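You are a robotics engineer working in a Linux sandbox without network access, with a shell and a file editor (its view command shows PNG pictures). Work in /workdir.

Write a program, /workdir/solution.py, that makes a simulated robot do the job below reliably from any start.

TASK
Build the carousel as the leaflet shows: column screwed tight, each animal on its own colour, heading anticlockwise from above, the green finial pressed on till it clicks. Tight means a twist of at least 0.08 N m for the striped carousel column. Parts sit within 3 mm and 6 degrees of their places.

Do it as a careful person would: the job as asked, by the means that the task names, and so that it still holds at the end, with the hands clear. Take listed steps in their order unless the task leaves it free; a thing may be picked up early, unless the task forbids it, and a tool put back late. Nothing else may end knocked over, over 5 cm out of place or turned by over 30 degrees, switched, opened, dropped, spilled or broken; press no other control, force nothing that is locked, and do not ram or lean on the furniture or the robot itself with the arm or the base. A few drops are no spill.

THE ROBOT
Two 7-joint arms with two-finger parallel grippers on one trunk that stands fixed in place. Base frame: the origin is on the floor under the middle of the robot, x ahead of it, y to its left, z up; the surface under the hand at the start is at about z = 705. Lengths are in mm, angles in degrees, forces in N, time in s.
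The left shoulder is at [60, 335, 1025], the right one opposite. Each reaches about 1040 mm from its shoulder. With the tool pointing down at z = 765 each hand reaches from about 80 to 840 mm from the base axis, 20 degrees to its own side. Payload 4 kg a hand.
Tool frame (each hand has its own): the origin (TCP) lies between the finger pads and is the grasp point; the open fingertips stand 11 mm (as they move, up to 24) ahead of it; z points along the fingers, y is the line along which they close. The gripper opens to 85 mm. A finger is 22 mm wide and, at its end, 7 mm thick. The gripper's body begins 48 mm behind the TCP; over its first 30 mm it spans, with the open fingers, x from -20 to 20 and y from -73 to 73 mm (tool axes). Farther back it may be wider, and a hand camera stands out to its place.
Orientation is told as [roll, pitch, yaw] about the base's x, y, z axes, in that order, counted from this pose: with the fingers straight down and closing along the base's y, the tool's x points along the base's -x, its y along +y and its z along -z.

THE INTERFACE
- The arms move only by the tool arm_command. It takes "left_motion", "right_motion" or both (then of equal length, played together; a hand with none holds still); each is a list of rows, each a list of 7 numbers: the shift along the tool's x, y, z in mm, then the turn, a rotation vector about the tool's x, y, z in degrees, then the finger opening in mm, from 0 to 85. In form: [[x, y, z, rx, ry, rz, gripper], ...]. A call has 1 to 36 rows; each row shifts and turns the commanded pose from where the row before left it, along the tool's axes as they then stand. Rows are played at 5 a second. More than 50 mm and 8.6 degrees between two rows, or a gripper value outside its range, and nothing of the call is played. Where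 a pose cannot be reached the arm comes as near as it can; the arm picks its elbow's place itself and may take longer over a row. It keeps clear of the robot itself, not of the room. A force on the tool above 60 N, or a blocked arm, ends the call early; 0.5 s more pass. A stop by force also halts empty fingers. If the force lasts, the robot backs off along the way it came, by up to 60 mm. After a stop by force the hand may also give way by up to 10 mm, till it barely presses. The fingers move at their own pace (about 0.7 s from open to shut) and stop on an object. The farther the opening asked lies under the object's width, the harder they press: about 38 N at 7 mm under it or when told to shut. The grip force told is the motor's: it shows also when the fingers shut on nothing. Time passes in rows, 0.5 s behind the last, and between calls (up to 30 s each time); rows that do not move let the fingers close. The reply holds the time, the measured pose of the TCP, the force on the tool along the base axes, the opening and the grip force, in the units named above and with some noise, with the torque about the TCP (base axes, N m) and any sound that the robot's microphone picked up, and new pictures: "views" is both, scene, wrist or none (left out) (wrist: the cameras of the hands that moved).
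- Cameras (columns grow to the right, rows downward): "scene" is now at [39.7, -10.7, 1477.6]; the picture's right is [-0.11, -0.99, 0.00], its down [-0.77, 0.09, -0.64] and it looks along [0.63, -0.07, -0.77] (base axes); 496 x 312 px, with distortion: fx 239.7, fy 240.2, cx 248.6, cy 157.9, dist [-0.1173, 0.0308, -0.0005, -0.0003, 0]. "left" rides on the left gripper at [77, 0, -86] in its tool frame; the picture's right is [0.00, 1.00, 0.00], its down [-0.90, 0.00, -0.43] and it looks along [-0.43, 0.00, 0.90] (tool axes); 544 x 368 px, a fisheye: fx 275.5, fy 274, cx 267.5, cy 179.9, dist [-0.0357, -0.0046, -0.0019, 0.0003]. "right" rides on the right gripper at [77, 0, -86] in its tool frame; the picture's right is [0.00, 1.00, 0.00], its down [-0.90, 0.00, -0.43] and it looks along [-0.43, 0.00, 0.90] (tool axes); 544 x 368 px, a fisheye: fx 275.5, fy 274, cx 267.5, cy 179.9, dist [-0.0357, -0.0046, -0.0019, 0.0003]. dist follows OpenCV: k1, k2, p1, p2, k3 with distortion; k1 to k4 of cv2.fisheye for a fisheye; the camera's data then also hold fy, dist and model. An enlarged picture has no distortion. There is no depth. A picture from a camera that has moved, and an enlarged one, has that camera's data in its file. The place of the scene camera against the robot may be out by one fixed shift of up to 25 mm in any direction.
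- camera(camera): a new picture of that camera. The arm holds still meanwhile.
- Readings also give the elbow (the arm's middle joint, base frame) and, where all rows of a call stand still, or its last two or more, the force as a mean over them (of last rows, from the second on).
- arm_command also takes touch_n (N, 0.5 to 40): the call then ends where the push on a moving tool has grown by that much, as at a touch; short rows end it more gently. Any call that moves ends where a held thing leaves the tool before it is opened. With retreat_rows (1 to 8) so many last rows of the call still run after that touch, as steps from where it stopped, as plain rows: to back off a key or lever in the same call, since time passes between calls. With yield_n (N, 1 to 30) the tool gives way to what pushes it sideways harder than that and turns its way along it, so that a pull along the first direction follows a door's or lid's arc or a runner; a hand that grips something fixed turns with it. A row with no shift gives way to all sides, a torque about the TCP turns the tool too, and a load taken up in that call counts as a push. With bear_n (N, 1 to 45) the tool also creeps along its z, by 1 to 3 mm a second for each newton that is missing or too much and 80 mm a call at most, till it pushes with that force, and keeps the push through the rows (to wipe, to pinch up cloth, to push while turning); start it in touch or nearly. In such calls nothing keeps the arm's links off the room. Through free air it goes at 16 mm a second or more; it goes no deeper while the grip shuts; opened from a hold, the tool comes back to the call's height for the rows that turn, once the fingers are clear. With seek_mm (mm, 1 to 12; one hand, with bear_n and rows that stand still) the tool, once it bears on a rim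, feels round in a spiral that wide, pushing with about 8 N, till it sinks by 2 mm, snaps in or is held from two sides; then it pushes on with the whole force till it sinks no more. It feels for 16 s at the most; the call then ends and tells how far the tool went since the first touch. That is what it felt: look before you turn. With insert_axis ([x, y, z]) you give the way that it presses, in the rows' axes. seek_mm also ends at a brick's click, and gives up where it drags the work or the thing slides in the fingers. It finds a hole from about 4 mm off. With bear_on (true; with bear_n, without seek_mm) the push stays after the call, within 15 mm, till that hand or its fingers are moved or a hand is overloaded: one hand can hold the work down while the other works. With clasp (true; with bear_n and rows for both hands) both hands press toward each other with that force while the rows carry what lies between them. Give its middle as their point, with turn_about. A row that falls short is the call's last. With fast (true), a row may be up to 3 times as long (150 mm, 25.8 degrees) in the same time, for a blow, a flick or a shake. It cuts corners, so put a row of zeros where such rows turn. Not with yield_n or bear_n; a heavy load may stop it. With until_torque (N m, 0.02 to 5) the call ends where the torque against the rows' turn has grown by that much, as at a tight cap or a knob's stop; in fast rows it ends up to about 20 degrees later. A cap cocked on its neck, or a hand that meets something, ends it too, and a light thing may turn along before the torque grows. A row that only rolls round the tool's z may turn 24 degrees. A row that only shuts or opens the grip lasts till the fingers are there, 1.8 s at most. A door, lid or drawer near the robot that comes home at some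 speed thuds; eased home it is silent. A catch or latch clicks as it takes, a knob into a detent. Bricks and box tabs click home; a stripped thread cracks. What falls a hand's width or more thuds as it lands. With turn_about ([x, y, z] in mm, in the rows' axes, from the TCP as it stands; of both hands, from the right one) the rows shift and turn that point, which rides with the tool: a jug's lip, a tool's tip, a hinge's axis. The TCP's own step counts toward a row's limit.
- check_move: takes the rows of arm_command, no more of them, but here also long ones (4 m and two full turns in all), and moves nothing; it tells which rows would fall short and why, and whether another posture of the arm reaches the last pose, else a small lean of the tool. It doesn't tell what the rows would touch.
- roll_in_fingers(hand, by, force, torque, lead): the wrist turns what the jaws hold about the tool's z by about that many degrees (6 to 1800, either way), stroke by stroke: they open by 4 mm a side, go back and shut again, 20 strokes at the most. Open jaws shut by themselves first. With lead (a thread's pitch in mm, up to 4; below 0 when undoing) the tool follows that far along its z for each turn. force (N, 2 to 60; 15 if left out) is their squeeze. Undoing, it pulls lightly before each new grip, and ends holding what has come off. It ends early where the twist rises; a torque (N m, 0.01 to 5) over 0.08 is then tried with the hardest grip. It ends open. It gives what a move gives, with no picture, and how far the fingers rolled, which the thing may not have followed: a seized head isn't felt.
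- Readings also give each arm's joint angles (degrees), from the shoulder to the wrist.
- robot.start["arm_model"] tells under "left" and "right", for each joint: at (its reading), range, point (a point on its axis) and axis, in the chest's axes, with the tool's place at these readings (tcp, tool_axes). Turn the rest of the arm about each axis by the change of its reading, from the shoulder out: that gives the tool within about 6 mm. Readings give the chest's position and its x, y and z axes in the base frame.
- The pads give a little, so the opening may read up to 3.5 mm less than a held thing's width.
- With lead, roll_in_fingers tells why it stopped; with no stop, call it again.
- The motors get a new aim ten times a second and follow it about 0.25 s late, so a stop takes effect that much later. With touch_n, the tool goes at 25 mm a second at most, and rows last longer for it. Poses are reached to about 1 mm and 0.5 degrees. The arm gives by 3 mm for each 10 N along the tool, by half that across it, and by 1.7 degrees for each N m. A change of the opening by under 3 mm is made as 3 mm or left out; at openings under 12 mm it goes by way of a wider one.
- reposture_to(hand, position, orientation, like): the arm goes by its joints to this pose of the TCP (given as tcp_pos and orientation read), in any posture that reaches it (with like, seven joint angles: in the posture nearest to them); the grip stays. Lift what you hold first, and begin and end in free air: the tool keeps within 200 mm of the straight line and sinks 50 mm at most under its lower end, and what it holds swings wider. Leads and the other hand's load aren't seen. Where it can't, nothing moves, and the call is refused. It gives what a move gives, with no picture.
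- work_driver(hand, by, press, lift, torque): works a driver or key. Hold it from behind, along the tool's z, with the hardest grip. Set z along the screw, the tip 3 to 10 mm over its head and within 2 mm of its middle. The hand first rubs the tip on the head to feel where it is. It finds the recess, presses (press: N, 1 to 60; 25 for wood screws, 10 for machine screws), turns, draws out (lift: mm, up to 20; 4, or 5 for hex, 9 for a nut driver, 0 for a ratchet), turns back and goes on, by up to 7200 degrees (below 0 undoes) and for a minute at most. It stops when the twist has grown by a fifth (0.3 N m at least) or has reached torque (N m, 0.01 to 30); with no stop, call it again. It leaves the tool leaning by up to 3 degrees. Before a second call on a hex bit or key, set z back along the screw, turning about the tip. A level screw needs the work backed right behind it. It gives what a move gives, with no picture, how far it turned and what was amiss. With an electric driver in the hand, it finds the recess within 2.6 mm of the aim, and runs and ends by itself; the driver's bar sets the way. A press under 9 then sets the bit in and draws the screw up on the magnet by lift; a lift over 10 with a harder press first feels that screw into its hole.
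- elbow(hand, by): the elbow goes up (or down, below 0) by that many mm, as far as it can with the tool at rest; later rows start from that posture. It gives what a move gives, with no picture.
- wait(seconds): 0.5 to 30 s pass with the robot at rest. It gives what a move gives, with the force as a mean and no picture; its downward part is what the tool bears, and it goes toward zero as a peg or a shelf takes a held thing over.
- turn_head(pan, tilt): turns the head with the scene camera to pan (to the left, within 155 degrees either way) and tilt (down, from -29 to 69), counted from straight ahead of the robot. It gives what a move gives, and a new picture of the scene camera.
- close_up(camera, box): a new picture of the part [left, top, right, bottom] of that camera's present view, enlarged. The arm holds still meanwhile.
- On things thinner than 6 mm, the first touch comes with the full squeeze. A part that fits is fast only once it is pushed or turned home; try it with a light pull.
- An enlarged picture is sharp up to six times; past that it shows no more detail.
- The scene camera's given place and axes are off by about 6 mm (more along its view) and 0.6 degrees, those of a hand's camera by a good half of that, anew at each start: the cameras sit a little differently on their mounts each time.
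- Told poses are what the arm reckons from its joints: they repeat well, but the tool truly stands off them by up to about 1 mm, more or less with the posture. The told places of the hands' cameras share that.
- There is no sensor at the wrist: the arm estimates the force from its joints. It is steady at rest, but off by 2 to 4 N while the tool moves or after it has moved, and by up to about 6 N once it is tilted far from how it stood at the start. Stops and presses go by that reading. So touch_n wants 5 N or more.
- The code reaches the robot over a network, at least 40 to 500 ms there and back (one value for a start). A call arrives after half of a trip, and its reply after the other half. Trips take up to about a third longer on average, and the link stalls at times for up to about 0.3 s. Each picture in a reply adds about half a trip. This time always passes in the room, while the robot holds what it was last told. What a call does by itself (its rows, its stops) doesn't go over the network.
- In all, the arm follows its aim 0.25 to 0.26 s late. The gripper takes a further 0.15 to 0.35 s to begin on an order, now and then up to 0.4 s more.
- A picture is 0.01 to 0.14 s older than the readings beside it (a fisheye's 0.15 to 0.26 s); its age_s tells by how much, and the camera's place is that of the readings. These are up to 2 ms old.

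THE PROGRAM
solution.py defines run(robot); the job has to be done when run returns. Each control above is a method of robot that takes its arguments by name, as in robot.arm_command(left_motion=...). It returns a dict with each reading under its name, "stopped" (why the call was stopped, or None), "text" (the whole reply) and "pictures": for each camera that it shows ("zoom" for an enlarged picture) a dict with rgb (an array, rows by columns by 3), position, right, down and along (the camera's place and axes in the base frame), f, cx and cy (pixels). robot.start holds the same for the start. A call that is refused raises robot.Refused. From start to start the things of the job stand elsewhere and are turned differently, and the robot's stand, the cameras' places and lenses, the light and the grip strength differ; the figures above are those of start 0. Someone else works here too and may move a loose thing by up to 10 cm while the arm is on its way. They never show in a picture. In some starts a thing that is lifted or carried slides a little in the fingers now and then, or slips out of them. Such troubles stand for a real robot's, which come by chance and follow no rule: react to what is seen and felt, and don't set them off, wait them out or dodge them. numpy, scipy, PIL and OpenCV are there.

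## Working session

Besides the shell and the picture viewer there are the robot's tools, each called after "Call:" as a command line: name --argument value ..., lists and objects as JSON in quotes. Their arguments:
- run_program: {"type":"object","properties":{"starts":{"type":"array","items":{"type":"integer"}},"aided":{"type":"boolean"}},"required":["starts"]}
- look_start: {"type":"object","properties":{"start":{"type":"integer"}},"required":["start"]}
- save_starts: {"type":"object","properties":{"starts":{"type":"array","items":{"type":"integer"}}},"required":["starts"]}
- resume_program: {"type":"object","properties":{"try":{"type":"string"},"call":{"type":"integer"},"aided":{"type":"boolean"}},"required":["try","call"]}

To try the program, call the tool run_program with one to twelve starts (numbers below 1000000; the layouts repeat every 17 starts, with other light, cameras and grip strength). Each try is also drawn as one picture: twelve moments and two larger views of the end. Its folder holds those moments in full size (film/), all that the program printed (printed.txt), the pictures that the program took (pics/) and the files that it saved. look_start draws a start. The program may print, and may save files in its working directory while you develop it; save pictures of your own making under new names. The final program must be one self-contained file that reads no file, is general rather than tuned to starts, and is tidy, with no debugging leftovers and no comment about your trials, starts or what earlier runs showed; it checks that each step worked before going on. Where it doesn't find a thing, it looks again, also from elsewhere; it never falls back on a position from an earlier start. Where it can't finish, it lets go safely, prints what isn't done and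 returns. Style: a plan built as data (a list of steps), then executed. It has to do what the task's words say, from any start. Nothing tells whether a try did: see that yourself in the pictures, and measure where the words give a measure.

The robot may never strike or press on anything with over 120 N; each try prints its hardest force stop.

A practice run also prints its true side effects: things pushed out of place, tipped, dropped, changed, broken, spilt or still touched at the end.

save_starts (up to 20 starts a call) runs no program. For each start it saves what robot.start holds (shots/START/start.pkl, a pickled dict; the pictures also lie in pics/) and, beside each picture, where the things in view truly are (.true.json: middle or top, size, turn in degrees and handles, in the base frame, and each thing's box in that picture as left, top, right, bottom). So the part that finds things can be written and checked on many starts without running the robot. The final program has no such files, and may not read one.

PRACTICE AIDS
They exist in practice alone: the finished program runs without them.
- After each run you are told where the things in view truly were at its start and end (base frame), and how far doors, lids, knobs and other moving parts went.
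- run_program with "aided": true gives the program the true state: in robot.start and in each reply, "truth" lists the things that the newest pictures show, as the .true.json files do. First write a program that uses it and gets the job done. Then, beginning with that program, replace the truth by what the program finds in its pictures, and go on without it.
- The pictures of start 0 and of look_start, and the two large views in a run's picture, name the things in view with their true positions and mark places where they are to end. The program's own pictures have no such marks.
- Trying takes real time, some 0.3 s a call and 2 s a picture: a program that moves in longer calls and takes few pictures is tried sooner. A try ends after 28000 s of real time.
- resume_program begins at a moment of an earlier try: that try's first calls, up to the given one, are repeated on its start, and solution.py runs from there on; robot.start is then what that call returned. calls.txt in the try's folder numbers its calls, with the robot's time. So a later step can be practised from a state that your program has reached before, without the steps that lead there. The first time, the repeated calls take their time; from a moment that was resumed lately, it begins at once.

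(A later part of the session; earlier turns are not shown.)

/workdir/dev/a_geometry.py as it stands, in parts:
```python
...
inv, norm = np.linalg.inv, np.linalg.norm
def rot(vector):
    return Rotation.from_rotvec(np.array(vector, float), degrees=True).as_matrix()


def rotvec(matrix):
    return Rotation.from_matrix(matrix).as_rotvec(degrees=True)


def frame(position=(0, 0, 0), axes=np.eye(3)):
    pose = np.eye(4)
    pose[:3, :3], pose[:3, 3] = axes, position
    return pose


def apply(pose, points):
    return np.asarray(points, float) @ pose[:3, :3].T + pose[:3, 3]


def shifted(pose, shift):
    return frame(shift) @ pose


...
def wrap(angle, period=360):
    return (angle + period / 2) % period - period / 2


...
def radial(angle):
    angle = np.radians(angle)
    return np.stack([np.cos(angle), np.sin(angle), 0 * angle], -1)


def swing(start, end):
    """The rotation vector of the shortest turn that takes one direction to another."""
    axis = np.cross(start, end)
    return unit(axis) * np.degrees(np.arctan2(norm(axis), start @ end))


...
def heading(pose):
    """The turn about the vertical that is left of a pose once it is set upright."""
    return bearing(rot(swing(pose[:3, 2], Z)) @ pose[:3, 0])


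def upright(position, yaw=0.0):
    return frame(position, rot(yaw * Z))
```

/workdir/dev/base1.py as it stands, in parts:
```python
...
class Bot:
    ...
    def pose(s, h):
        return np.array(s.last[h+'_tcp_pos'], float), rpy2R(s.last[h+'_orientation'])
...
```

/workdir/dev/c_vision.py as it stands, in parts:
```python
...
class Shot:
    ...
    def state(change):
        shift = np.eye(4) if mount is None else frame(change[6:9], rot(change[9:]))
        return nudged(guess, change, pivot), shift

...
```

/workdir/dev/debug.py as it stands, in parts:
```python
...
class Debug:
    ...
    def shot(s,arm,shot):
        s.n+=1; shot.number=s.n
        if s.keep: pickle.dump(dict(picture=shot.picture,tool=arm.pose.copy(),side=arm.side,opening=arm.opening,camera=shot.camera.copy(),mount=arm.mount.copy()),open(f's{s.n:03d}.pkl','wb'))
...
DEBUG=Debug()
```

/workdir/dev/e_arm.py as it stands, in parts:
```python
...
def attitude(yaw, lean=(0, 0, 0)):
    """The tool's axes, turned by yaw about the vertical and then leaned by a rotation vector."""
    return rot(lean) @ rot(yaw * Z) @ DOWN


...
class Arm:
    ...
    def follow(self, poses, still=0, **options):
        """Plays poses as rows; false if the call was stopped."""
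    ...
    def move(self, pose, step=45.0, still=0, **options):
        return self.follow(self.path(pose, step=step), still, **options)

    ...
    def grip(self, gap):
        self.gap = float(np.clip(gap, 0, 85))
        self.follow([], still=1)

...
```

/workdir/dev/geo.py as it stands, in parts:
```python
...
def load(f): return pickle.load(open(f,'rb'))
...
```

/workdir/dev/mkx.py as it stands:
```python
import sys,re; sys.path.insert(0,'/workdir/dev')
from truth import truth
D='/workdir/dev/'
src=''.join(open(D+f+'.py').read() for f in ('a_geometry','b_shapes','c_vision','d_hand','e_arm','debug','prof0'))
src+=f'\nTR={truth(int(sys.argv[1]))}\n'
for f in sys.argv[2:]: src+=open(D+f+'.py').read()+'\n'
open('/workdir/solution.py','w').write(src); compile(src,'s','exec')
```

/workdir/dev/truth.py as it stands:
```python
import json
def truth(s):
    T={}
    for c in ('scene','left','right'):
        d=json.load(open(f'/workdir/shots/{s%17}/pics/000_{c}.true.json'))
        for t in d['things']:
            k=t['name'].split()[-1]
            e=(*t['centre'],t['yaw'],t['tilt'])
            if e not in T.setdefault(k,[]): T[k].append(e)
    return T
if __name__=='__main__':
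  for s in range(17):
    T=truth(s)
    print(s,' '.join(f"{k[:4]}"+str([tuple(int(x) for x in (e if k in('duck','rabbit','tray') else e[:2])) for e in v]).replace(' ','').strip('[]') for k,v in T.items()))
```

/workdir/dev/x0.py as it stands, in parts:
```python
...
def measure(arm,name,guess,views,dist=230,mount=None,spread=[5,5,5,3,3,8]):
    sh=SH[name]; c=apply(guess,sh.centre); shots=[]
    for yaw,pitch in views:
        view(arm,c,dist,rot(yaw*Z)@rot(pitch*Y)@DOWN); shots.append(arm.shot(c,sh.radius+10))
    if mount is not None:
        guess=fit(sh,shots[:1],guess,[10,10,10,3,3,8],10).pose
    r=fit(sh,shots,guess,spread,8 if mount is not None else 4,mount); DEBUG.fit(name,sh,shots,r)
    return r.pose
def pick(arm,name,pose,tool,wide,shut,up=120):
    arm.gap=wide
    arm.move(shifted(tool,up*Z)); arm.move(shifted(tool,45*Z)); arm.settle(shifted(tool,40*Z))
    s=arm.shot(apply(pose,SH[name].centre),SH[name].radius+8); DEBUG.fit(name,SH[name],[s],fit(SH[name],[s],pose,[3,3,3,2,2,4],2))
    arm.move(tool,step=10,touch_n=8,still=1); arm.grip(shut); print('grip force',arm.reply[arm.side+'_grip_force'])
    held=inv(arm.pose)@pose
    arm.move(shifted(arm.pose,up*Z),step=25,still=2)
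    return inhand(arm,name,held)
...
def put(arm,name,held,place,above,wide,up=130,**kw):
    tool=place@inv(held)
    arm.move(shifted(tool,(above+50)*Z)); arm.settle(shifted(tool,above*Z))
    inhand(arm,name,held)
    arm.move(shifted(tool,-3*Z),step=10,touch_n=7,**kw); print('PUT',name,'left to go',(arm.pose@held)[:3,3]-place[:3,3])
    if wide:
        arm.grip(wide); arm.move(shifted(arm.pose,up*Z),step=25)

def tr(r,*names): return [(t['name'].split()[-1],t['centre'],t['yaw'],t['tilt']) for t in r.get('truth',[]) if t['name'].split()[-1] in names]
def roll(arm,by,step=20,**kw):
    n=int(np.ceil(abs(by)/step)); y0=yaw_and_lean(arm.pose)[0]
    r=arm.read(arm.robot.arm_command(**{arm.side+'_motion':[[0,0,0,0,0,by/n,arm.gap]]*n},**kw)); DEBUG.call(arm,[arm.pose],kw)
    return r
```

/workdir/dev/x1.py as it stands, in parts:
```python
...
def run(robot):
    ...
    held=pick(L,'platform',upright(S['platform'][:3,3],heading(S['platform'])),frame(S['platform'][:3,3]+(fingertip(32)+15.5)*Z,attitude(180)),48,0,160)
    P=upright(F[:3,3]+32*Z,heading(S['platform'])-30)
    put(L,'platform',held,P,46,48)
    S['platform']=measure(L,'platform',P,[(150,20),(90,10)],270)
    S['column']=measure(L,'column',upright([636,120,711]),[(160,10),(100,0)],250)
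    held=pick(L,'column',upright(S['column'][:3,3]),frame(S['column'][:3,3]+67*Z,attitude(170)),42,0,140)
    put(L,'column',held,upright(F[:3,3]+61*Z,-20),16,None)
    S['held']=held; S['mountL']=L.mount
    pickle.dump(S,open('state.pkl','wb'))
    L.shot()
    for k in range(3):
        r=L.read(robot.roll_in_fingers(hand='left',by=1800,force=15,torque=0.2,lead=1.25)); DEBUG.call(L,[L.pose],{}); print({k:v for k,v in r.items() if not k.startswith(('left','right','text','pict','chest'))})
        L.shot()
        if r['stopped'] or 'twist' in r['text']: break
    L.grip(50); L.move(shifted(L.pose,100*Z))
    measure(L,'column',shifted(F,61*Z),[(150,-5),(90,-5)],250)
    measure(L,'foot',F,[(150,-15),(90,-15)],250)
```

```bash
cd /workdir; cut -c1-360 runs/008_start9/printed.txt | head -50
```

```text
   t136 l 1 [633.5 -56.3 839.2] err [0. 0. 0.] [0. 0. 0.] F [-0.4  1.3 10.4] M [ 0.17  0.1  -0.05] o 25.6 q [ 26  68 -31  34  29  82 146] {'bear_n': 10, 'until_torque': 0.15} 
       [('foot', [633.0, -56.0, 741.0], 178.0, 0), ('platform', [633.0, -57.0, 751.0], -104.0, 0), ('column', [633.0, -56.0, 824.0], 88.0, 0)]
   t138 l 0  F [-0.1 -0.4  0.2] M [ 0.06  0.07 -0.06] o 40.4 q [ 26  68 -31  34  29  82 146]  
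   t144 l 1 [631.  -57.2 830. ] err [0. 0. 0.] [0. 0. 0.] F [ 0.3 -0.4  0.4] M [ 0.06 -0.03 -0.18] o 40.4 q [  47   70   54   37  -49   86 -134]  
   t145 l 0  F [ 1.7 -0.4 -1.3] M [ 0.17 -0.21 -0.16] o 25.6 q [  48   70   54   38  -49   86 -134]  
   t151 l 1 [632.1 -56.7 829.3] err [0. 0. 0.] [0. 0. 0.] F [-1.   0.8 -0.1] M [ 0.09 -0.12 -0.05] o 25.6 q [ 42  66  28  37 -26  80   8] {'bear_n': 20, 'until_torque': 0.15} ['stopped in row 10 (left hand): the torque grew by the amount asked; the commanded pose is now the measured one']
       [('foot', [632.0, -56.0, 741.0], 178.0, 0), ('platform', [632.0, -57.0, 751.0], -103.0, 0), ('column', [632.0, -56.0, 823.0], -47.0, 0)]
clock: 150.9
left_tcp_pos: [632.1, -56.7, 829.3]
left_orientation: [0.0, 0.2, 146.9]
left_contact_force: [-1.0, 0.8, -0.1]
left_ft_torque: [0.09, -0.12, -0.05]
left_opening: 25.6
left_grip_force: 42.8
left_joint angles: [41.6, 66.0, 28.3, 37.4, -26.1, 80.3, 8.5]
left_elbow: [352.0, 77.9, 1192.8]
right_tcp_pos: [400.0, -449.5, 1000.6]
right_orientation: [0.0, 0.1, -180.0]
right_contact_force: [-0.2, -1.4, -0.4]
right_ft_torque: [0.24, 0.04, 0.04]
right_opening: 85.2
right_grip_force: 0.0
right_joint angles: [-3.1, 10.0, 19.6, 104.8, -3.7, 65.8, 23.9]
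right_elbow: [134.1, -340.1, 1438.9]
left joints allow a turn about the tool's z of: [180.0, -190.0]
chest position: [-0.1, -0.0, 1024.9]
chest axes: [[1.0, 0.0, 0.0], [0.0, 1.0, 0.0], [0.0, 0.0, 1.0]]
head pan, tilt: [-2.0, 51.1]
stopped in row 10 (left hand): the torque grew by the amount asked; the commanded pose is now the measured one
   t152 l 1 [632.7 -56.8 829.5] err [0. 0. 0.] [0. 0. 0.] F [-8.4  5.1 21.4] M [ 0.34  0.46 -0.18] o 25.6 q [ 41  66  27  36 -25  81  16] {'bear_n': 20} 
       [('foot', [632.0, -57.0, 741.0], 178.0, 0), ('platform', [632.0, -57.0, 751.0], -103.0, 0), ('column', [632.0, -57.0, 823.0], -55.0, 0)]
   t154 l 1 [632.4 -56.9 829.3] err [0. 0. 0.] [0. 0. 0.] F [-7.   3.7 19.1] M [ 0.48  0.29 -0.09] o 25.6 q [ 41  66  25  37 -24  80  23] {'bear_n': 20} 
       [('foot', [632.0, -57.0, 741.0], 178.0, 0), ('platform', [632.0, -57.0, 751.0], -103.0, 0), ('column', [632.0, -57.0, 823.0], -63.0, 0)]
   t156 l 1 [632.4 -57.  829.3] err [0. 0. 0.] [0. 0. 0.] F [-6.   5.6 20. ] M [ 0.28  0.47 -0.22] o 25.6 q [ 40  66  24  37 -22  80  31] {'bear_n': 20} 
       [('foot', [632.0, -57.0, 741.0], 178.0, 0), ('platform', [632.0, -57.0, 751.0], -103.0, 0), ('column', [632.0, -57.0, 823.0], -71.0, 0)]
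   t157 l 1 [632.5 -57.1 829.3] err [0. 0. 0.] [0. 0. 0.] F [-7.4  4.1 20.4] M [ 0.47  0.21 -0.09] o 25.6 q [ 40  66  22  37 -21  80  38] {'bear_n': 20} 
       [('foot', [632.0, -57.0, 741.0], 178.0, 0), ('platform', [632.0, -57.0, 751.0], -103.0, 0), ('column', [632.0, -57.0, 823.0], -79.0, 0)]
   t159 l 1 [632.5 -57.2 829.2] err [0. 0. 0.] [0. 0. 0.] F [-6.5  3.7 19.5] M [ 0.33  0.3  -0.11] o 25.6 q [ 39  66  21  36 -20  80  46] {'bear_n': 20} 
       [('foot', [632.0, -57.0, 741.0], 178.0, 0), ('platform', [632.0, -57.0, 751.0], -103.0, 0), ('column', [632.0, -57.0, 823.0], -87.0, 0)]
   t160 l 1 [632.6 -57.2 829.2] err [0. 0. 0.] [0. 0. 0.] F [-6.3  2.9 19.4] M [ 0.4   0.38 -0.11] o 25.6 q [ 39  66  19  37 -18  80  54] {'bear_n': 20} 
       [('foot', [632.0, -57.0, 741.0], 178.0, 0), ('platform', [632.0, -57.0, 751.0], -103.0, 0), ('column', [632.0, -57.0, 823.0], -95.0, 0)]
   t162 l 1 [632.6 -57.2 829.2] err [0. 0. 0.] [0. 0. 0.] F [-6.9  2.4 19.4] M [ 0.52  0.37 -0.04] o 25.6 q [ 39  66  18  36 -17  79  61] {'bear_n': 20} 
       [('foot', [632.0, -57.0, 741.0], 178.0, 0), ('platform', [632.0, -57.0, 751.0], -103.0, 0), ('column', [633.0, -57.0, 823.0], -103.0, 0)]
   t163 l 1 [632.6 -57.3 829.1] err [0. 0. 0.] [0. 0. 0.] F [-5.7  3.8 20.1] M [ 0.48  0.5  -0.05] o 25.6 q [ 38  66  16  36 -15  79  69] {'bear_n': 20} 
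       [('foot', [633.0, -57.0, 741.0], 178.0, 0), ('platform', [632.0, -57.0, 751.0], -103.0, 0), ('column', [633.0, -57.0, 823.0], -111.0, 0)]
   t165 l 1 [632.7 -57.3 829.1] err [0. 0. 0.] [0. 0. 0.] F [-5.5  3.7 20.2] M [ 0.47  0.51 -0.06] o 25.6 q [ 38  66  16  36 -15  79  69]  
   t167 l 1 [632.9 -57.4 829.1] err [0. 0. 0.] [0. 0. 0.] F [-6.   3.3 20.1] M [ 0.36  0.49 -0.21] o 25.6 q [ 38  66  17  36 -16  80  61] {'bear_n': 20} 
       [('foot', [633.0, -57.0, 741.0], 178.0, 0), ('platform', [633.0, -57.0, 751.0], -103.0, 0), ('column', [633.0, -57.0, 823.0], -103.0, 0)]
   t168 l 1 [633.1 -57.5 829.2] err [0. 0. 0.] [0. 0. 0.] F [-6.5  4.1 19.2] M [ 0.28  0.38 -0.06] o 25.6 q [ 39  66  18  36 -17  80  53] {'bear_n': 20} 
       [('foot', [633.0, -57.0, 741.0], 178.0, 0), ('platform', [633.0, -57.0, 751.0], -103.0, 0), ('column', [633.0, -57.0, 823.0], -95.0, 0)]
```

```bash
cd /workdir && cat > dev/x2.py <<'E'
def run(robot):
    robot.start.setdefault('pictures',{})
    robot.start['pictures'].setdefault('right',robot.start['pictures']['left'])
    L=Arm(robot,'left'); L.gap=0
    def T():
        t={n:(c,y) for n,c,y,_ in tr(robot.camera(camera='left'),'foot','column','platform')}
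        rel=wrap(t['column'][1]-t['foot'][1]); print('      ',t,'REL',rel); return rel,t['column'][0][2]
    def back(by):
        z=L.pose.copy()
        L.grip(40); L.move(z); roll(L,by,step=24); L.grip(0)
    roll(L,160,step=24,bear_n=5); T()
    for k in range(2):
        back(-320); r=roll(L,320,step=24,bear_n=5); rel,z=T()
    back(-320)
    roll(L,float((rel-100)%360),step=24,bear_n=5); T()
    if L.joints[6]>0: back(-200)
    for k in range(22):
        r=roll(L,8,step=4,bear_n=30); T()
        if r['stopped']: break
E
python3 dev/mkx.py 9 x0 x2
```

```text
(no output)
```

Call:
resume_program --try "007_start9" --call 97 --aided true

```text
start 9: the program ran to its end; ended at 213 s after 64 calls; force stops 0; side effects: carousel column is still touched; picture: runs/009_start9/film.png
truly, at the start (base frame, mm): carousel foot middle [632.0, -57.0, 741.0], turned 178.0 degrees; wooden spacer ring middle [716.0, 115.0, 717.0], turned -93.0 degrees; carousel platform middle [674.0, 268.0, 725.0], turned -73.0 degrees; carousel pole middle [560.0, -245.0, 761.0], turned -90.0 degrees; carousel pole middle [610.0, -245.0, 761.0], turned -90.0 degrees; carousel pole middle [660.0, -245.0, 761.0], turned -90.0 degrees; carousel pole middle [710.0, -245.0, 761.0], turned -90.0 degrees; carousel dog middle [558.0, 308.0, 732.0], turned -85.0 degrees; carousel duck middle [547.0, -334.0, 731.0], turned 85.0 degrees; carousel fish middle [555.0, 194.0, 729.0], turned -105.0 degrees; carousel rabbit middle [549.0, -435.0, 733.0], turned -80.0 degrees; carousel canopy middle [665.0, -395.0, 730.0], turned -80.0 degrees; striped carousel column middle [636.0, 120.0, 765.0], turned -93.0 degrees; carousel finial middle [560.0, 116.0, 724.0], turned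 -93.0 degrees; wooden play tray middle [641.0, 219.0, 712.0], turned -93.0 degrees; wooden play tray middle [635.0, -350.0, 718.0], turned -90.0 degrees
truly, at the end (base frame, mm): carousel foot middle [634.0, -57.0, 741.0], turned 173.0 degrees; carousel platform middle [633.0, -57.0, 751.0], turned -109.0 degrees; carousel pole middle [560.0, -245.0, 761.0], turned -90.0 degrees; carousel pole middle [610.0, -245.0, 761.0], turned -90.0 degrees; carousel pole middle [660.0, -245.0, 761.0], turned -90.0 degrees; carousel pole middle [710.0, -245.0, 761.0], turned -90.0 degrees; carousel dog middle [558.0, 308.0, 732.0], turned -85.0 degrees; carousel duck middle [547.0, -334.0, 731.0], turned 85.0 degrees; carousel fish middle [555.0, 194.0, 729.0], turned -105.0 degrees; carousel rabbit middle [549.0, -435.0, 733.0], turned -80.0 degrees; carousel canopy middle [665.0, -395.0, 730.0], turned -80.0 degrees; striped carousel column middle [633.0, -57.0, 822.0], turned 58.0 degrees; carousel finial middle [560.0, 116.0, 724.0], turned -93.0 degrees; left birch drawer middle [631.0, -56.0, 591.0], slid to 0.0 (shut 0.0, open 304.0); leaflet middle [904.0, 81.0, 838.0], turned -86.0 degrees; wooden play tray middle [635.0, -350.0, 718.0], turned -90.0 degrees
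truly, parts that move: left birch drawer slides from 0 (shut) to 304 (open) mm: 0 at the start, 0 to 0 on the way, 0 at the end
41.0], 173.0), 'platform': ([633.0, -57.0, 751.0], -109.0), 'column': ([633.0, -57.0, 823.0], 122.0)} REL -51.0
   t205 l 1 [633.6 -56.5 828.5] err [0. 0. 0.] [0. 0. 0.] F [-3.3  4.4 31.2] M [ 0.14  0.65 -0.24] o 25.6 q [ 40  66  24  36 -22  80  94] {'bear_n': 30} 
       {'foot': ([633.0, -57.0, 741.0], 173.0), 'platform': ([633.0, -57.0, 751.0], -109.0), 'column': ([633.0, -57.0, 822.0], 114.0)} REL -59.0
   t206 l 1 [633.6 -56.6 828.5] err [0. 0. 0.] [0. 0. 0.] F [-3.1  4.7 29.5] M [ 0.2   0.66 -0.15] o 25.6 q [ 40  66  23  36 -21  80 102] {'bear_n': 30} 
       {'foot': ([633.0, -57.0, 741.0], 173.0), 'platform': ([633.0, -57.0, 751.0], -109.0), 'column': ([633.0, -57.0, 822.0], 106.0)} REL -67.0
   t207 l 1 [633.7 -56.7 828.5] err [0. 0. 0.] [0. 0. 0.] F [-4.1  4.1 29.5] M [ 0.24  0.61 -0.12] o 25.6 q [ 39  66  21  36 -20  80 109] {'bear_n': 30} 
       {'foot': ([633.0, -57.0, 741.0], 173.0), 'platform': ([633.0, -57.0, 751.0], -109.0), 'column': ([633.0, -57.0, 822.0], 98.0)} REL -75.0
   t208 l 1 [633.8 -56.9 828.2] err [0. 0. 0.] [0. 0. 0.] F [-3.   3.4 29.8] M [ 0.35  0.7  -0.23] o 25.6 q [ 39  66  20  36 -18  80 117] {'bear_n': 30} 
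       {'foot': ([633.0, -57.0, 741.0], 173.0), 'platform': ([633.0, -57.0, 751.0], -109.0), 'column': ([633.0, -57.0, 822.0], 90.0)} REL -83.0
   t210 l 1 [633.8 -57.  828.2] err [0. 0. 0.] [0. 0. 0.] F [-2.6  4.7 29.3] M [ 0.04  0.85 -0.17] o 25.6 q [ 39  66  18  36 -17  80 124] {'bear_n': 30} 
       {'foot': ([633.0, -57.0, 741.0], 173.0), 'platform': ([633.0, -57.0, 751.0], -109.0), 'column': ([633.0, -57.0, 822.0], 82.0)} REL -91.0
   t211 l 1 [633.9 -57.1 828.2] err [0. 0. 0.] [0. 0. 0.] F [-3.   4.8 30.9] M [ 0.27  0.83 -0.19] o 25.6 q [ 38  66  16  36 -15  80 132] {'bear_n': 30} 
       {'foot': ([633.0, -57.0, 741.0], 173.0), 'platform': ([633.0, -57.0, 751.0], -109.0), 'column': ([633.0, -57.0, 822.0], 74.0)} REL -99.0
   t212 l 1 [633.9 -57.2 828.1] err [0. 0. 0.] [0. 0. 0.] F [-3.2  4.2 29.2] M [ 0.42  0.77 -0.2 ] o 25.6 q [ 38  66  15  36 -14  80 139] {'bear_n': 30} 
       {'foot': ([634.0, -57.0, 741.0], 173.0), 'platform': ([633.0, -57.0, 751.0], -109.0), 'column': ([633.0, -57.0, 822.0], 66.0)} REL -107.0
   t213 l 1 [633.9 -57.3 828.1] err [0. 0. 0.] [0. 0. 0.] F [-4.3  4.1 30.4] M [ 0.46  0.63 -0.15] o 25.6 q [ 37  66  13  36 -12  79 146] {'bear_n': 30} 
       {'foot': ([634.0, -57.0, 741.0], 173.0), 'platform': ([633.0, -57.0, 751.0], -109.0), 'column': ([633.0, -57.0, 822.0], 58.0)} REL -115.0
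```

```bash
cd /workdir; cut -c1-260 runs/009_start9/printed.txt | sed 's/err \[0. 0. 0.\] \[0. 0. 0.\]//'| head -90
```

```text
   t136 l 1 [633.2 -58.4 839.1]  F [ 1.  -2.4  6.7] M [ 0.18 -0.02 -0.1 ] o 25.6 q [ 27  68 -31  34  29  82 147] {'bear_n': 5} 
       {'foot': ([633.0, -58.0, 741.0], 175.0), 'platform': ([632.0, -59.0, 751.0], -106.0), 'column': ([632.0, -58.0, 824.0], 88.0)} REL -87.0
   t138 l 0  F [-0.7 -1.4  0.5] M [ 0.21  0.   -0.12] o 40.4 q [ 27  68 -31  34  29  82 147]  
   t139 l 1 [630.8 -56.1 834. ] err [-2.4  2.3 -5.1] [-0.02 -0.1   0.  ] F [ 0.2 -0.6  0.1] M [ 0.14  0.03 -0.04] o 40.4 q [ 26  67 -31  36  29  81 146]  
   t145 l 1 [630.4 -56.9 833.8]  F [ 0.  -0.6  0.6] M [ 0.21 -0.06 -0.19] o 40.4 q [  50   72   67   38  -61   91 -145]  
   t146 l 0  F [ 0.6  0.3 -0.4] M [ 0.13 -0.05 -0.2 ] o 26.0 q [  50   72   67   38  -61   91 -145]  
   t155 l 1 [631.7 -54.9 832.7]  F [-1.   2.9  5.2] M [ 0.27  0.06 -0.17] o 26.0 q [ 38  65  13  37 -12  79 160] {'bear_n': 5} 
       {'foot': ([634.0, -55.0, 741.0], 174.0), 'platform': ([634.0, -55.0, 751.0], -107.0), 'column': ([634.0, -55.0, 823.0], 128.0)} REL -46.0
   t157 l 0  F [ 0.1 -0.6  0. ] M [ 0.22 -0.01 -0.2 ] o 40.4 q [ 37  65  13  37 -12  79 160]  
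   t158 l 1 [630.6 -57.  828.8] err [-1.1 -2.1 -3.9] [-0.1   0.02 -0.  ] F [1.3 0.2 1.7] M [ 0.02  0.08 -0.25] o 40.4 q [ 38  65  13  37 -12  78 160]  
   t164 l 1 [631.5 -56.1 831.6]  F [ 2.1 -0.6  4.7] M [ 0.18  0.15 -0.13] o 40.4 q [  49   73   66   37  -61   91 -146]  
   t165 l 0  F [2.8 0.1 4.7] M [ 0.23 -0.1  -0.15] o 26.0 q [  49   73   66   37  -61   90 -146]  
   t174 l 1 [632.8 -57.  828.8]  F [ 2.4 -1.9  5.5] M [ 0.13  0.12 -0.16] o 25.6 q [ 37  65  12  37 -11  79 160] {'bear_n': 5} 
       {'foot': ([632.0, -56.0, 741.0], 174.0), 'platform': ([632.0, -57.0, 751.0], -108.0), 'column': ([631.0, -57.0, 823.0], 44.0)} REL -130.0
   t176 l 0  F [-0.5  0.1  0.3] M [ 0.09  0.   -0.15] o 40.4 q [ 37  65  12  37 -11  79 159]  
   t176 l 1 [631.9 -56.7 828.6] err [-0.9  0.3 -0.2] [ 0.39 -0.07 -0.8 ] F [1.5 0.4 3.3] M [ 0.08  0.05 -0.12] o 40.4 q [ 37  65  12  37 -10  79 160]  
   t183 l 1 [631.3 -57.  829.5]  F [-0.7  1.1  5.2] M [ 0.08  0.   -0.11] o 40.4 q [  50   73   66   38  -60   90 -145]  
   t184 l 0  F [ 0.9 -0.6  5.5] M [ 0.26  0.05 -0.08] o 25.6 q [  50   72   66   39  -60   89 -145]  
   t188 l 1 [631.4 -56.9 829.4]  F [0.7 0.5 4.8] M [ 0.05  0.19 -0.23] o 25.6 q [ 46  68  46  38 -42  84 -19] {'bear_n': 5} 
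       {'foot': ([632.0, -56.0, 741.0], 173.0), 'platform': ([632.0, -57.0, 751.0], -109.0), 'column': ([632.0, -57.0, 823.0], -126.0)} REL 61.0
   t189 l 1 [632.1 -55.9 828.8]  F [-2.6  4.2 18.4] M [ 0.19  0.45 -0.06] o 25.6 q [ 46  68  45  38 -42  84 -12] {'bear_n': 30} 
       {'foot': ([633.0, -56.0, 741.0], 173.0), 'platform': ([633.0, -56.0, 751.0], -109.0), 'column': ([633.0, -56.0, 823.0], -134.0)} REL 53.0
   t190 l 1 [632.3 -55.9 828.7]  F [-6.4  6.3 29.8] M [ 0.2   0.54 -0.2 ] o 25.6 q [ 45  68  44  37 -40  84  -4] {'bear_n': 30} 
       {'foot': ([633.0, -56.0, 741.0], 173.0), 'platform': ([633.0, -56.0, 751.0], -109.0), 'column': ([633.0, -56.0, 823.0], -142.0)} REL 45.0
   t191 l 1 [632.4 -55.9 828.6]  F [-8.2  6.1 28.8] M [ 0.24  0.26 -0.06] o 25.6 q [ 45  68  42  37 -39  83   4] {'bear_n': 30} 
       {'foot': ([633.0, -56.0, 741.0], 173.0), 'platform': ([633.0, -56.0, 751.0], -109.0), 'column': ([633.0, -56.0, 823.0], -150.0)} REL 37.0
   t192 l 1 [632.5 -55.9 828.6]  F [-4.9  6.2 29.9] M [ 0.12  0.65 -0.09] o 25.6 q [ 44  68  41  37 -38  83  11] {'bear_n': 30} 
       {'foot': ([633.0, -56.0, 741.0], 173.0), 'platform': ([633.0, -56.0, 751.0], -109.0), 'column': ([633.0, -56.0, 823.0], -158.0)} REL 29.0
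   t194 l 1 [632.6 -55.9 828.6]  F [-5.7  6.5 29.2] M [ 0.14  0.54 -0.07] o 25.6 q [ 44  68  39  37 -36  83  19] {'bear_n': 30} 
       {'foot': ([633.0, -56.0, 741.0], 173.0), 'platform': ([633.0, -57.0, 751.0], -109.0), 'column': ([633.0, -56.0, 823.0], -166.0)} REL 21.0
   t195 l 1 [632.7 -55.9 828.7]  F [-5.8  5.4 29.5] M [0.26 0.55 0.02] o 25.6 q [ 44  67  38  37 -35  82  26] {'bear_n': 30} 
       {'foot': ([633.0, -56.0, 741.0], 173.0), 'platform': ([633.0, -57.0, 751.0], -109.0), 'column': ([633.0, -56.0, 823.0], -174.0)} REL 13.0
   t196 l 1 [632.8 -55.9 828.7]  F [-5.3  7.  30.1] M [ 0.13  0.66 -0.15] o 25.6 q [ 43  67  36  37 -34  82  34] {'bear_n': 30} 
       {'foot': ([633.0, -56.0, 741.0], 173.0), 'platform': ([633.0, -57.0, 751.0], -109.0), 'column': ([633.0, -56.0, 823.0], 178.0)} REL 5.0
   t197 l 1 [632.9 -56.  828.7]  F [-4.3  5.7 30.3] M [ 0.3   0.68 -0.05] o 25.6 q [ 43  67  35  37 -32  82  41] {'bear_n': 30} 
       {'foot': ([633.0, -56.0, 741.0], 173.0), 'platform': ([633.0, -57.0, 751.0], -109.0), 'column': ([633.0, -57.0, 823.0], 170.0)} REL -3.0
   t198 l 1 [633.  -56.  828.6]  F [-4.   5.8 29.3] M [ 0.26  0.8  -0.09] o 25.6 q [ 43  67  33  37 -31  82  49] {'bear_n': 30} 
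       {'foot': ([633.0, -56.0, 741.0], 173.0), 'platform': ([633.0, -57.0, 751.0], -109.0), 'column': ([633.0, -57.0, 823.0], 162.0)} REL -11.0
   t199 l 1 [633.2 -56.1 828.6]  F [-5.   6.8 30.4] M [ 0.15  0.73 -0.27] o 25.6 q [ 42  67  32  37 -30  81  57] {'bear_n': 30} 
       {'foot': ([633.0, -57.0, 741.0], 173.0), 'platform': ([633.0, -57.0, 751.0], -109.0), 'column': ([633.0, -57.0, 823.0], 154.0)} REL -19.0
   t200 l 1 [633.2 -56.2 828.7]  F [-6.1  6.9 28.5] M [ 0.16  0.68 -0.18] o 25.6 q [ 42  67  30  36 -28  81  64] {'bear_n': 30} 
       {'foot': ([633.0, -57.0, 741.0], 173.0), 'platform': ([633.0, -57.0, 751.0], -109.0), 'column': ([633.0, -57.0, 823.0], 146.0)} REL -27.0
   t202 l 1 [633.3 -56.3 828.6]  F [-4.2  6.9 30.8] M [ 0.08  0.77 -0.18] o 25.6 q [ 41  66  29  36 -27  81  72] {'bear_n': 30} 
       {'foot': ([633.0, -57.0, 741.0], 173.0), 'platform': ([633.0, -57.0, 751.0], -109.0), 'column': ([633.0, -57.0, 823.0], 138.0)} REL -35.0
   t203 l 1 [633.4 -56.4 828.6]  F [-4.3  6.1 28.9] M [ 0.13  0.63 -0.09] o 25.6 q [ 41  66  27  36 -25  81  79] {'bear_n': 30} 
       {'foot': ([633.0, -57.0, 741.0], 173.0), 'platform': ([633.0, -57.0, 751.0], -109.0), 'column': ([633.0, -57.0, 823.0], 130.0)} REL -43.0
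   t204 l 1 [633.5 -56.5 828.6]  F [-4.7  5.7 29.3] M [ 0.21  0.62 -0.16] o 25.6 q [ 41  66  26  36 -24  81  87] {'bear_n': 30} 
       {'foot': ([633.0, -57.0, 741.0], 173.0), 'platform': ([633.0, -57.0, 751.0], -109.0), 'column': ([633.0, -57.0, 823.0], 122.0)} REL -51.0
   t205 l 1 [633.6 -56.5 828.5]  F [-3.3  4.4 31.2] M [ 0.14  0.65 -0.24] o 25.6 q [ 40  66  24  36 -22  80  94] {'bear_n': 30} 
       {'foot': ([633.0, -57.0, 741.0], 173.0), 'platform': ([633.0, -57.0, 751.0], -109.0), 'column': ([633.0, -57.0, 822.0], 114.0)} REL -59.0
   t206 l 1 [633.6 -56.6 828.5]  F [-3.1  4.7 29.5] M [ 0.2   0.66 -0.15] o 25.6 q [ 40  66  23  36 -21  80 102] {'bear_n': 30} 
       {'foot': ([633.0, -57.0, 741.0], 173.0), 'platform': ([633.0, -57.0, 751.0], -109.0), 'column': ([633.0, -57.0, 822.0], 106.0)} REL -67.0
   t207 l 1 [633.7 -56.7 828.5]  F [-4.1  4.1 29.5] M [ 0.24  0.61 -0.12] o 25.6 q [ 39  66  21  36 -20  80 109] {'bear_n': 30} 
       {'foot': ([633.0, -57.0, 741.0], 173.0), 'platform': ([633.0, -57.0, 751.0], -109.0), 'column': ([633.0, -57.0, 822.0], 98.0)} REL -75.0
   t208 l 1 [633.8 -56.9 828.2]  F [-3.   3.4 29.8] M [ 0.35  0.7  -0.23] o 25.6 q [ 39  66  20  36 -18  80 117] {'bear_n': 30} 
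       {'foot': ([633.0, -57.0, 741.0], 173.0), 'platform': ([633.0, -57.0, 751.0], -109.0), 'column': ([633.0, -57.0, 822.0], 90.0)} REL -83.0
   t210 l 1 [633.8 -57.  828.2]  F [-2.6  4.7 29.3] M [ 0.04  0.85 -0.17] o 25.6 q [ 39  66  18  36 -17  80 124] {'bear_n': 30} 
       {'foot': ([633.0, -57.0, 741.0], 173.0), 'platform': ([633.0, -57.0, 751.0], -109.0), 'column': ([633.0, -57.0, 822.0], 82.0)} REL -91.0
   t211 l 1 [633.9 -57.1 828.2]  F [-3.   4.8 30.9] M [ 0.27  0.83 -0.19] o 25.6 q [ 38  66  16  36 -15  80 132] {'bear_n': 30} 
       {'foot': ([633.0, -57.0, 741.0], 173.0), 'platform': ([633.0, -57.0, 751.0], -109.0), 'column': ([633.0, -57.0, 822.0], 74.0)} REL -99.0
   t212 l 1 [633.9 -57.2 828.1]  F [-3.2  4.2 29.2] M [ 0.42  0.77 -0.2 ] o 25.6 q [ 38  66  15  36 -14  80 139] {'bear_n': 30} 
       {'foot': ([634.0, -57.0, 741.0], 173.0), 'platform': ([633.0, -57.0, 751.0], -109.0), 'column': ([633.0, -57.0, 822.0], 66.0)} REL -107.0
   t213 l 1 [633.9 -57.3 828.1]  F [-4.3  4.1 30.4] M [ 0.46  0.63 -0.15] o 25.6 q [ 37  66  13  36 -12  79 146] {'bear_n': 30} 
       {'foot': ([634.0, -57.0, 741.0], 173.0), 'platform': ([633.0, -57.0, 751.0], -109.0), 'column': ([633.0, -57.0, 822.0], 58.0)} REL -115.0
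```

```bash
cd /workdir && cat > dev/x2.py <<'E'
def run(robot):
    robot.start.setdefault('pictures',{})
    robot.start['pictures'].setdefault('right',robot.start['pictures']['left'])
    L=Arm(robot,'left'); L.gap=0
    z0=L.pose[:3,3].copy()
    def T():
        t={n:(c,y) for n,c,y,_ in tr(robot.camera(camera='left'),'foot','column','platform')}
        rel=wrap(t['column'][1]-t['foot'][1]); print('      ',t,'REL',rel); return rel,t['column'][0][2]
    def back(by):
        L.follow([shifted(L.pose,4*Z)]); L.grip(38); L.move(frame(z0,L.pose[:3,:3])); roll(L,by,step=24); L.move(frame(z0,L.pose[:3,:3])); L.grip(0)
    roll(L,160,step=24,bear_n=12); T()
    for k in range(6):
        back(-320); r=roll(L,320,step=16,bear_n=15,until_torque=0.35); rel,z=T()
        if r['stopped'] or (z<821 and abs(wrap(rel-69))<30): break
    back(-100)
    for k in range(12):
        r=roll(L,5,step=2.5,bear_n=40); T()
        if r['stopped']: break
E
python3 dev/mkx.py 9 x0 x2
```

```text
(no output)
```

Call:
resume_program --try "007_start9" --call 97 --aided true

```text
start 9: the program ran to its end; ended at 227 s after 56 calls; force stops 0; side effects: carousel column is still touched; picture: runs/010_start9/film.png
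truly, at the start (base frame, mm): carousel foot middle [632.0, -57.0, 741.0], turned 178.0 degrees; wooden spacer ring middle [716.0, 115.0, 717.0], turned -93.0 degrees; carousel platform middle [674.0, 268.0, 725.0], turned -73.0 degrees; carousel pole middle [560.0, -245.0, 761.0], turned -90.0 degrees; carousel pole middle [610.0, -245.0, 761.0], turned -90.0 degrees; carousel pole middle [660.0, -245.0, 761.0], turned -90.0 degrees; carousel pole middle [710.0, -245.0, 761.0], turned -90.0 degrees; carousel dog middle [558.0, 308.0, 732.0], turned -85.0 degrees; carousel duck middle [547.0, -334.0, 731.0], turned 85.0 degrees; carousel fish middle [555.0, 194.0, 729.0], turned -105.0 degrees; carousel rabbit middle [549.0, -435.0, 733.0], turned -80.0 degrees; carousel canopy middle [665.0, -395.0, 730.0], turned -80.0 degrees; striped carousel column middle [636.0, 120.0, 765.0], turned -93.0 degrees; carousel finial middle [560.0, 116.0, 724.0], turned -93.0 degrees; wooden play tray middle [641.0, 219.0, 712.0], turned -93.0 degrees; wooden play tray middle [635.0, -350.0, 718.0], turned -90.0 degrees
truly, at the end (base frame, mm): carousel foot middle [636.0, -58.0, 741.0], turned 172.0 degrees; carousel platform middle [637.0, -59.0, 751.0], turned -109.0 degrees; carousel pole middle [560.0, -245.0, 761.0], turned -90.0 degrees; carousel pole middle [610.0, -245.0, 761.0], turned -90.0 degrees; carousel pole middle [660.0, -245.0, 761.0], turned -90.0 degrees; carousel pole middle [710.0, -245.0, 761.0], turned -90.0 degrees; carousel dog middle [558.0, 308.0, 732.0], turned -85.0 degrees; carousel duck middle [547.0, -334.0, 731.0], turned 85.0 degrees; carousel fish middle [555.0, 194.0, 729.0], turned -105.0 degrees; carousel rabbit middle [549.0,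 -435.0, 733.0], turned -80.0 degrees; carousel canopy middle [665.0, -395.0, 730.0], turned -80.0 degrees; striped carousel column middle [636.0, -59.0, 820.0], turned -119.0 degrees; carousel finial middle [560.0, 116.0, 724.0], turned -93.0 degrees; left birch drawer middle [631.0, -56.0, 591.0], slid to 0.0 (shut 0.0, open 304.0); wooden play tray middle [635.0, -350.0, 718.0], turned -90.0 degrees; leaflet middle [904.0, 81.0, 838.0], turned -86.0 degrees
truly, parts that move: left birch drawer slides from 0 (shut) to 304 (open) mm: 0 at the start, 0 to 0 on the way, 0 at the end
0, -58.0, 741.0], 176.0), 'platform': ([634.0, -59.0, 751.0], -106.0), 'column': ([634.0, -59.0, 820.0], -115.0)} REL 69.0
   t219 l 1 [634.1 -59.8 826.1] err [0. 0. 0.] [0. 0. 0.] F [-7.6  5.  39.1] M [-0.27  0.52  0.47] o 25.6 q [ 43  67  34  38 -33  80  78] {'bear_n': 40} 
       {'foot': ([634.0, -58.0, 741.0], 175.0), 'platform': ([635.0, -59.0, 751.0], -106.0), 'column': ([634.0, -59.0, 820.0], -116.0)} REL 69.0
   t220 l 1 [634.7 -59.5 826.1] err [0. 0. 0.] [0. 0. 0.] F [-6.8  5.4 40.1] M [-0.15  0.52  0.59] o 25.6 q [ 43  67  33  38 -32  80  82] {'bear_n': 40} 
       {'foot': ([635.0, -58.0, 741.0], 174.0), 'platform': ([635.0, -58.0, 751.0], -107.0), 'column': ([635.0, -58.0, 820.0], -117.0)} REL 69.0
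   t221 l 1 [635.6 -59.2 825.9] err [0. 0. 0.] [0. 0. 0.] F [-4.6  4.8 39.9] M [-0.11  0.59  0.7 ] o 25.6 q [ 42  67  32  38 -31  80  87] {'bear_n': 40} 
       {'foot': ([636.0, -58.0, 741.0], 173.0), 'platform': ([636.0, -58.0, 751.0], -108.0), 'column': ([636.0, -58.0, 820.0], -118.0)} REL 69.0
   t222 l 1 [635.7 -59.1 825.9] err [0. 0. 0.] [0. 0. 0.] F [-2.7  3.1 39.2] M [0.21 0.67 0.77] o 26.0 q [ 42  67  32  37 -30  80  92] {'bear_n': 40} 
       {'foot': ([636.0, -58.0, 741.0], 172.0), 'platform': ([636.0, -58.0, 751.0], -109.0), 'column': ([636.0, -58.0, 820.0], -119.0)} REL 69.0
   t223 l 1 [635.8 -58.8 825.9] err [0. 0. 0.] [0. 0. 0.] F [-3.7  3.2 40. ] M [0.53 0.54 0.65] o 26.0 q [ 42  67  31  37 -29  80  96] {'bear_n': 40} 
       {'foot': ([636.0, -58.0, 741.0], 172.0), 'platform': ([636.0, -58.0, 751.0], -109.0), 'column': ([636.0, -58.0, 820.0], -119.0)} REL 69.0
   t224 l 1 [635.9 -58.7 825.9] err [0. 0. 0.] [0. 0. 0.] F [-3.7  4.  39.5] M [0.44 0.5  0.52] o 26.0 q [ 42  66  30  37 -28  80 101] {'bear_n': 40} 
       {'foot': ([636.0, -58.0, 741.0], 172.0), 'platform': ([637.0, -58.0, 751.0], -109.0), 'column': ([636.0, -58.0, 820.0], -119.0)} REL 69.0
   t225 l 1 [635.8 -58.8 825.9] err [0. 0. 0.] [0. 0. 0.] F [-3.6  2.6 38.3] M [0.47 0.57 0.57] o 25.6 q [ 41  66  29  37 -27  80 105] {'bear_n': 40} 
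       {'foot': ([636.0, -58.0, 741.0], 172.0), 'platform': ([637.0, -59.0, 751.0], -109.0), 'column': ([636.0, -58.0, 820.0], -119.0)} REL 69.0
   t227 l 1 [635.8 -58.8 825.9] err [0. 0. 0.] [0. 0. 0.] F [-3.4  4.6 39.3] M [0.23 0.76 0.84] o 26.0 q [ 41  66  28  37 -26  79 110] {'bear_n': 40} 
       {'foot': ([636.0, -58.0, 741.0], 172.0), 'platform': ([637.0, -59.0, 751.0], -109.0), 'column': ([636.0, -59.0, 820.0], -119.0)} REL 69.0
```

```bash
cd /workdir; cut -c1-300 runs/010_start9/printed.txt | sed 's/err \[0. 0. 0.\] \[0. 0. 0.\]//'| grep -E "bear|REL"
```

```text
   t136 l 1 [633.4 -56.3 838.9]  F [-2.   0.9 12. ] M [ 0.31  0.   -0.13] o 25.6 q [ 26  68 -31  34  29  82 146] {'bear_n': 12} 
       {'foot': ([633.0, -56.0, 741.0], 178.0), 'platform': ([633.0, -57.0, 751.0], -104.0), 'column': ([633.0, -56.0, 824.0], 88.0)} REL -90.0
   t163 l 1 [631.9 -56.4 836.7]  F [-3.7  2.2 14.1] M [ 0.25  0.08 -0.09] o 25.6 q [ 37  65  13  36 -12  79 160] {'bear_n': 15, 'until_torque': 0.35} 
       {'foot': ([633.0, -56.0, 741.0], 178.0), 'platform': ([633.0, -57.0, 751.0], -104.0), 'column': ([633.0, -56.0, 823.0], 133.0)} REL -45.0
   t183 l 1 [631.3 -56.2 838.4]  F [-3.2  1.6 14.7] M [ 0.4   0.05 -0.07] o 26.0 q [ 37  64  12  37 -10  79 160] {'bear_n': 15, 'until_torque': 0.35} 
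       {'foot': ([633.0, -57.0, 741.0], 178.0), 'platform': ([633.0, -57.0, 751.0], -104.0), 'column': ([633.0, -57.0, 821.0], 175.0)} REL -3.0
   t204 l 1 [631.9 -57.2 834.6]  F [-1.6 -0.9 -1.4] M [ 0.08 -0.04 -0.29] o 26.0 q [ 36  65   8  36  -8  79 145] {'bear_n': 15, 'until_torque': 0.35} ['stopped in row 20 (left hand): the torque grew by the amount asked; the commanded pose is now the measured one']
       {'foot': ([633.0, -57.0, 741.0], 179.0), 'platform': ([632.0, -58.0, 751.0], -103.0), 'column': ([633.0, -57.0, 821.0], -108.0)} REL 73.0
   t214 l 1 [633.5 -57.5 839.9]  F [ 0.9  1.  13. ] M [ 0.17 -0.03 -0.03] o 25.6 q [ 44  66  38  37 -35  83  59] {'bear_n': 40} 
       {'foot': ([634.0, -58.0, 741.0], 176.0), 'platform': ([634.0, -58.0, 751.0], -105.0), 'column': ([634.0, -58.0, 820.0], -113.0)} REL 71.0
   t215 l 1 [633.5 -58.2 834.8]  F [-3.4  2.  22.1] M [ 0.12 -0.19  0.08] o 25.6 q [ 44  66  38  38 -35  81  64] {'bear_n': 40} 
       {'foot': ([634.0, -58.0, 741.0], 176.0), 'platform': ([634.0, -58.0, 751.0], -105.0), 'column': ([634.0, -59.0, 820.0], -115.0)} REL 69.0
   t216 l 1 [633.8 -58.9 826.6]  F [-0.9  0.6 25. ] M [0.38 0.37 0.  ] o 26.0 q [ 44  67  36  39 -34  80  69] {'bear_n': 40} 
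       {'foot': ([634.0, -58.0, 741.0], 176.0), 'platform': ([634.0, -58.0, 751.0], -105.0), 'column': ([634.0, -58.0, 820.0], -115.0)} REL 69.0
   t218 l 1 [633.9 -59.2 826.1]  F [-5.7  3.3 35. ] M [0.17 0.44 0.44] o 26.0 q [ 44  67  35  39 -33  80  73] {'bear_n': 40} 
       {'foot': ([634.0, -58.0, 741.0], 176.0), 'platform': ([634.0, -59.0, 751.0], -106.0), 'column': ([634.0, -59.0, 820.0], -115.0)} REL 69.0
   t219 l 1 [634.1 -59.8 826.1]  F [-7.6  5.  39.1] M [-0.27  0.52  0.47] o 25.6 q [ 43  67  34  38 -33  80  78] {'bear_n': 40} 
       {'foot': ([634.0, -58.0, 741.0], 175.0), 'platform': ([635.0, -59.0, 751.0], -106.0), 'column': ([634.0, -59.0, 820.0], -116.0)} REL 69.0
   t220 l 1 [634.7 -59.5 826.1]  F [-6.8  5.4 40.1] M [-0.15  0.52  0.59] o 25.6 q [ 43  67  33  38 -32  80  82] {'bear_n': 40} 
       {'foot': ([635.0, -58.0, 741.0], 174.0), 'platform': ([635.0, -58.0, 751.0], -107.0), 'column': ([635.0, -58.0, 820.0], -117.0)} REL 69.0
   t221 l 1 [635.6 -59.2 825.9]  F [-4.6  4.8 39.9] M [-0.11  0.59  0.7 ] o 25.6 q [ 42  67  32  38 -31  80  87] {'bear_n': 40} 
       {'foot': ([636.0, -58.0, 741.0], 173.0), 'platform': ([636.0, -58.0, 751.0], -108.0), 'column': ([636.0, -58.0, 820.0], -118.0)} REL 69.0
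   t222 l 1 [635.7 -59.1 825.9]  F [-2.7  3.1 39.2] M [0.21 0.67 0.77] o 26.0 q [ 42  67  32  37 -30  80  92] {'bear_n': 40} 
       {'foot': ([636.0, -58.0, 741.0], 172.0), 'platform': ([636.0, -58.0, 751.0], -109.0), 'column': ([636.0, -58.0, 820.0], -119.0)} REL 69.0
   t223 l 1 [635.8 -58.8 825.9]  F [-3.7  3.2 40. ] M [0.53 0.54 0.65] o 26.0 q [ 42  67  31  37 -29  80  96] {'bear_n': 40} 
       {'foot': ([636.0, -58.0, 741.0], 172.0), 'platform': ([636.0, -58.0, 751.0], -109.0), 'column': ([636.0, -58.0, 820.0], -119.0)} REL 69.0
   t224 l 1 [635.9 -58.7 825.9]  F [-3.7  4.  39.5] M [0.44 0.5  0.52] o 26.0 q [ 42  66  30  37 -28  80 101] {'bear_n': 40} 
       {'foot': ([636.0, -58.0, 741.0], 172.0), 'platform': ([637.0, -58.0, 751.0], -109.0), 'column': ([636.0, -58.0, 820.0], -119.0)} REL 69.0
   t225 l 1 [635.8 -58.8 825.9]  F [-3.6  2.6 38.3] M [0.47 0.57 0.57] o 25.6 q [ 41  66  29  37 -27  80 105] {'bear_n': 40} 
       {'foot': ([636.0, -58.0, 741.0], 172.0), 'platform': ([637.0, -59.0, 751.0], -109.0), 'column': ([636.0, -58.0, 820.0], -119.0)} REL 69.0
   t227 l 1 [635.8 -58.8 825.9]  F [-3.4  4.6 39.3] M [0.23 0.76 0.84] o 26.0 q [ 41  66  28  37 -26  79 110] {'bear_n': 40} 
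       {'foot': ([636.0, -58.0, 741.0], 172.0), 'platform': ([637.0, -59.0, 751.0], -109.0), 'column': ([636.0, -59.0, 820.0], -119.0)} REL 69.0
```

```bash
cd /workdir && python3 - <<'E'
import pickle,numpy as np
S=pickle.load(open('runs/007_start9/state.pkl','rb'))
open('dev/x3s.py','w').write('S='+repr({k:np.round(v,5).tolist() for k,v in S.items()})+'\nS={k:np.array(v) for k,v in S.items()}\n')
E
cat > dev/x3.py <<'E'
def both(robot):
    robot.start.setdefault('pictures',{})
    for s in ('left','right'):
        if s not in robot.start['pictures']: robot.start['pictures'][s]=robot.camera(camera=s)['pictures'][s]
    L,R=Arm(robot,'left'),Arm(robot,'right')
    for a in (L,R): a.told=a.mount.copy()
    L.mount=S['mountL']
    return L,R
def run(robot):
    L,R=both(robot); L.gap=0
    z0=L.pose[:3,3].copy()
    def T(arm,*n): print('      TRUTH',tr(robot.camera(camera=arm.side),*n))
    def back(by):
        L.follow([shifted(L.pose,4*Z)]); L.grip(38); L.move(frame(z0,L.pose[:3,:3])); roll(L,by,step=24); L.grip(0)
    roll(L,160,step=24,bear_n=12)
    for k in range(5):
        back(-320); r=roll(L,320,step=24,bear_n=14,until_torque=0.3)
        if r['stopped']: break
    T(L,'foot','column')
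    back(-120)
    roll(L,1,bear_n=22); L.follow([],still=5,bear_n=22)
    roll(L,30,step=3,bear_n=22); L.follow([],still=3,bear_n=22); L.grip(38); T(L,'foot','column')
    L.move(shifted(L.pose,12*Z)); L.move(frame(z0,L.pose[:3,:3])); L.grip(0); roll(L,-20,step=3); T(L,'foot','column')
    roll(L,50,step=3,bear_n=22); L.grip(38); T(L,'foot','column')
    L.move(frame([600,-40,940],L.pose[:3,:3])); L.move(frame([420,420,980],attitude(150)))
    DEBUG.verbose=False
    m0=R.mount.copy()
    S['canopy']=measure(R,'canopy',upright([665,-395,711],-35),[(80,-10),(180,15),(270,10),(180,35)],270,R.mount)
    d=inv(m0)@R.mount; print('mount',d[:3,3],rotvec(d[:3,:3])); S['mountR']=R.mount
    R.move(frame([560,-150,950],attitude(200)))
    t=tr(robot.camera(camera='right'),'platform')[0]
    P=measure(R,'platform',upright(np.array(t[1])-14*Z,t[2]+45),[(200,25),(270,20)],290)
    DEBUG.verbose=True
    for k in range(4):
        p=upright([560+50*k,-245,711])
        R.move(frame([560,-200,950],attitude(190)))
        p=measure(R,'pole',p,[(180,25),(260,10)],230,spread=[3,3,1,2,2,.01])
        ax=p[:3,2]; g=frame(apply(p,[0,0,97]),rot(swing(Z,ax))@attitude(180))
        held=pick(R,'pole',p,g,28,0,130)
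        b=heading(P)+90*k; yaw=200+wrap(b-200,180); yaw=np.clip(yaw,150,250)
        hole=apply(P,53*radial(90*k)+14*Z)
        put(R,'pole',held,upright(hole-13*Z,yaw-180),22,24,up=70)
        T(R,'pole','platform')
    P=measure(R,'platform',P,[(200,25),(270,20)],300)
    for k in range(4):
        measure(R,'pole',upright(apply(P,53*radial(90*k)+2*Z)),[(200,25),(270,20)],240,spread=[3,3,3,3,3,.01])
    S['platform']=P
    pickle.dump(S,open('state.pkl','wb'))
    R.shot()
E
sed -i 's/arm.move(shifted(tool,45\*Z)); arm.settle(shifted(tool,40\*Z))/arm.move(shifted(tool,40*Z),still=2)/; s/arm.move(shifted(tool,(above+50)\*Z)); arm.settle(shifted(tool,above\*Z))/arm.move(shifted(tool,(above+HIGH)*Z)); arm.move(shifted(tool,above*Z),still=2)/' dev/x0.py; echo "HIGH=70" >> dev/x0.py
python3 dev/mkx.py 9 x0 x3s x3
```

```text
(no output)
```

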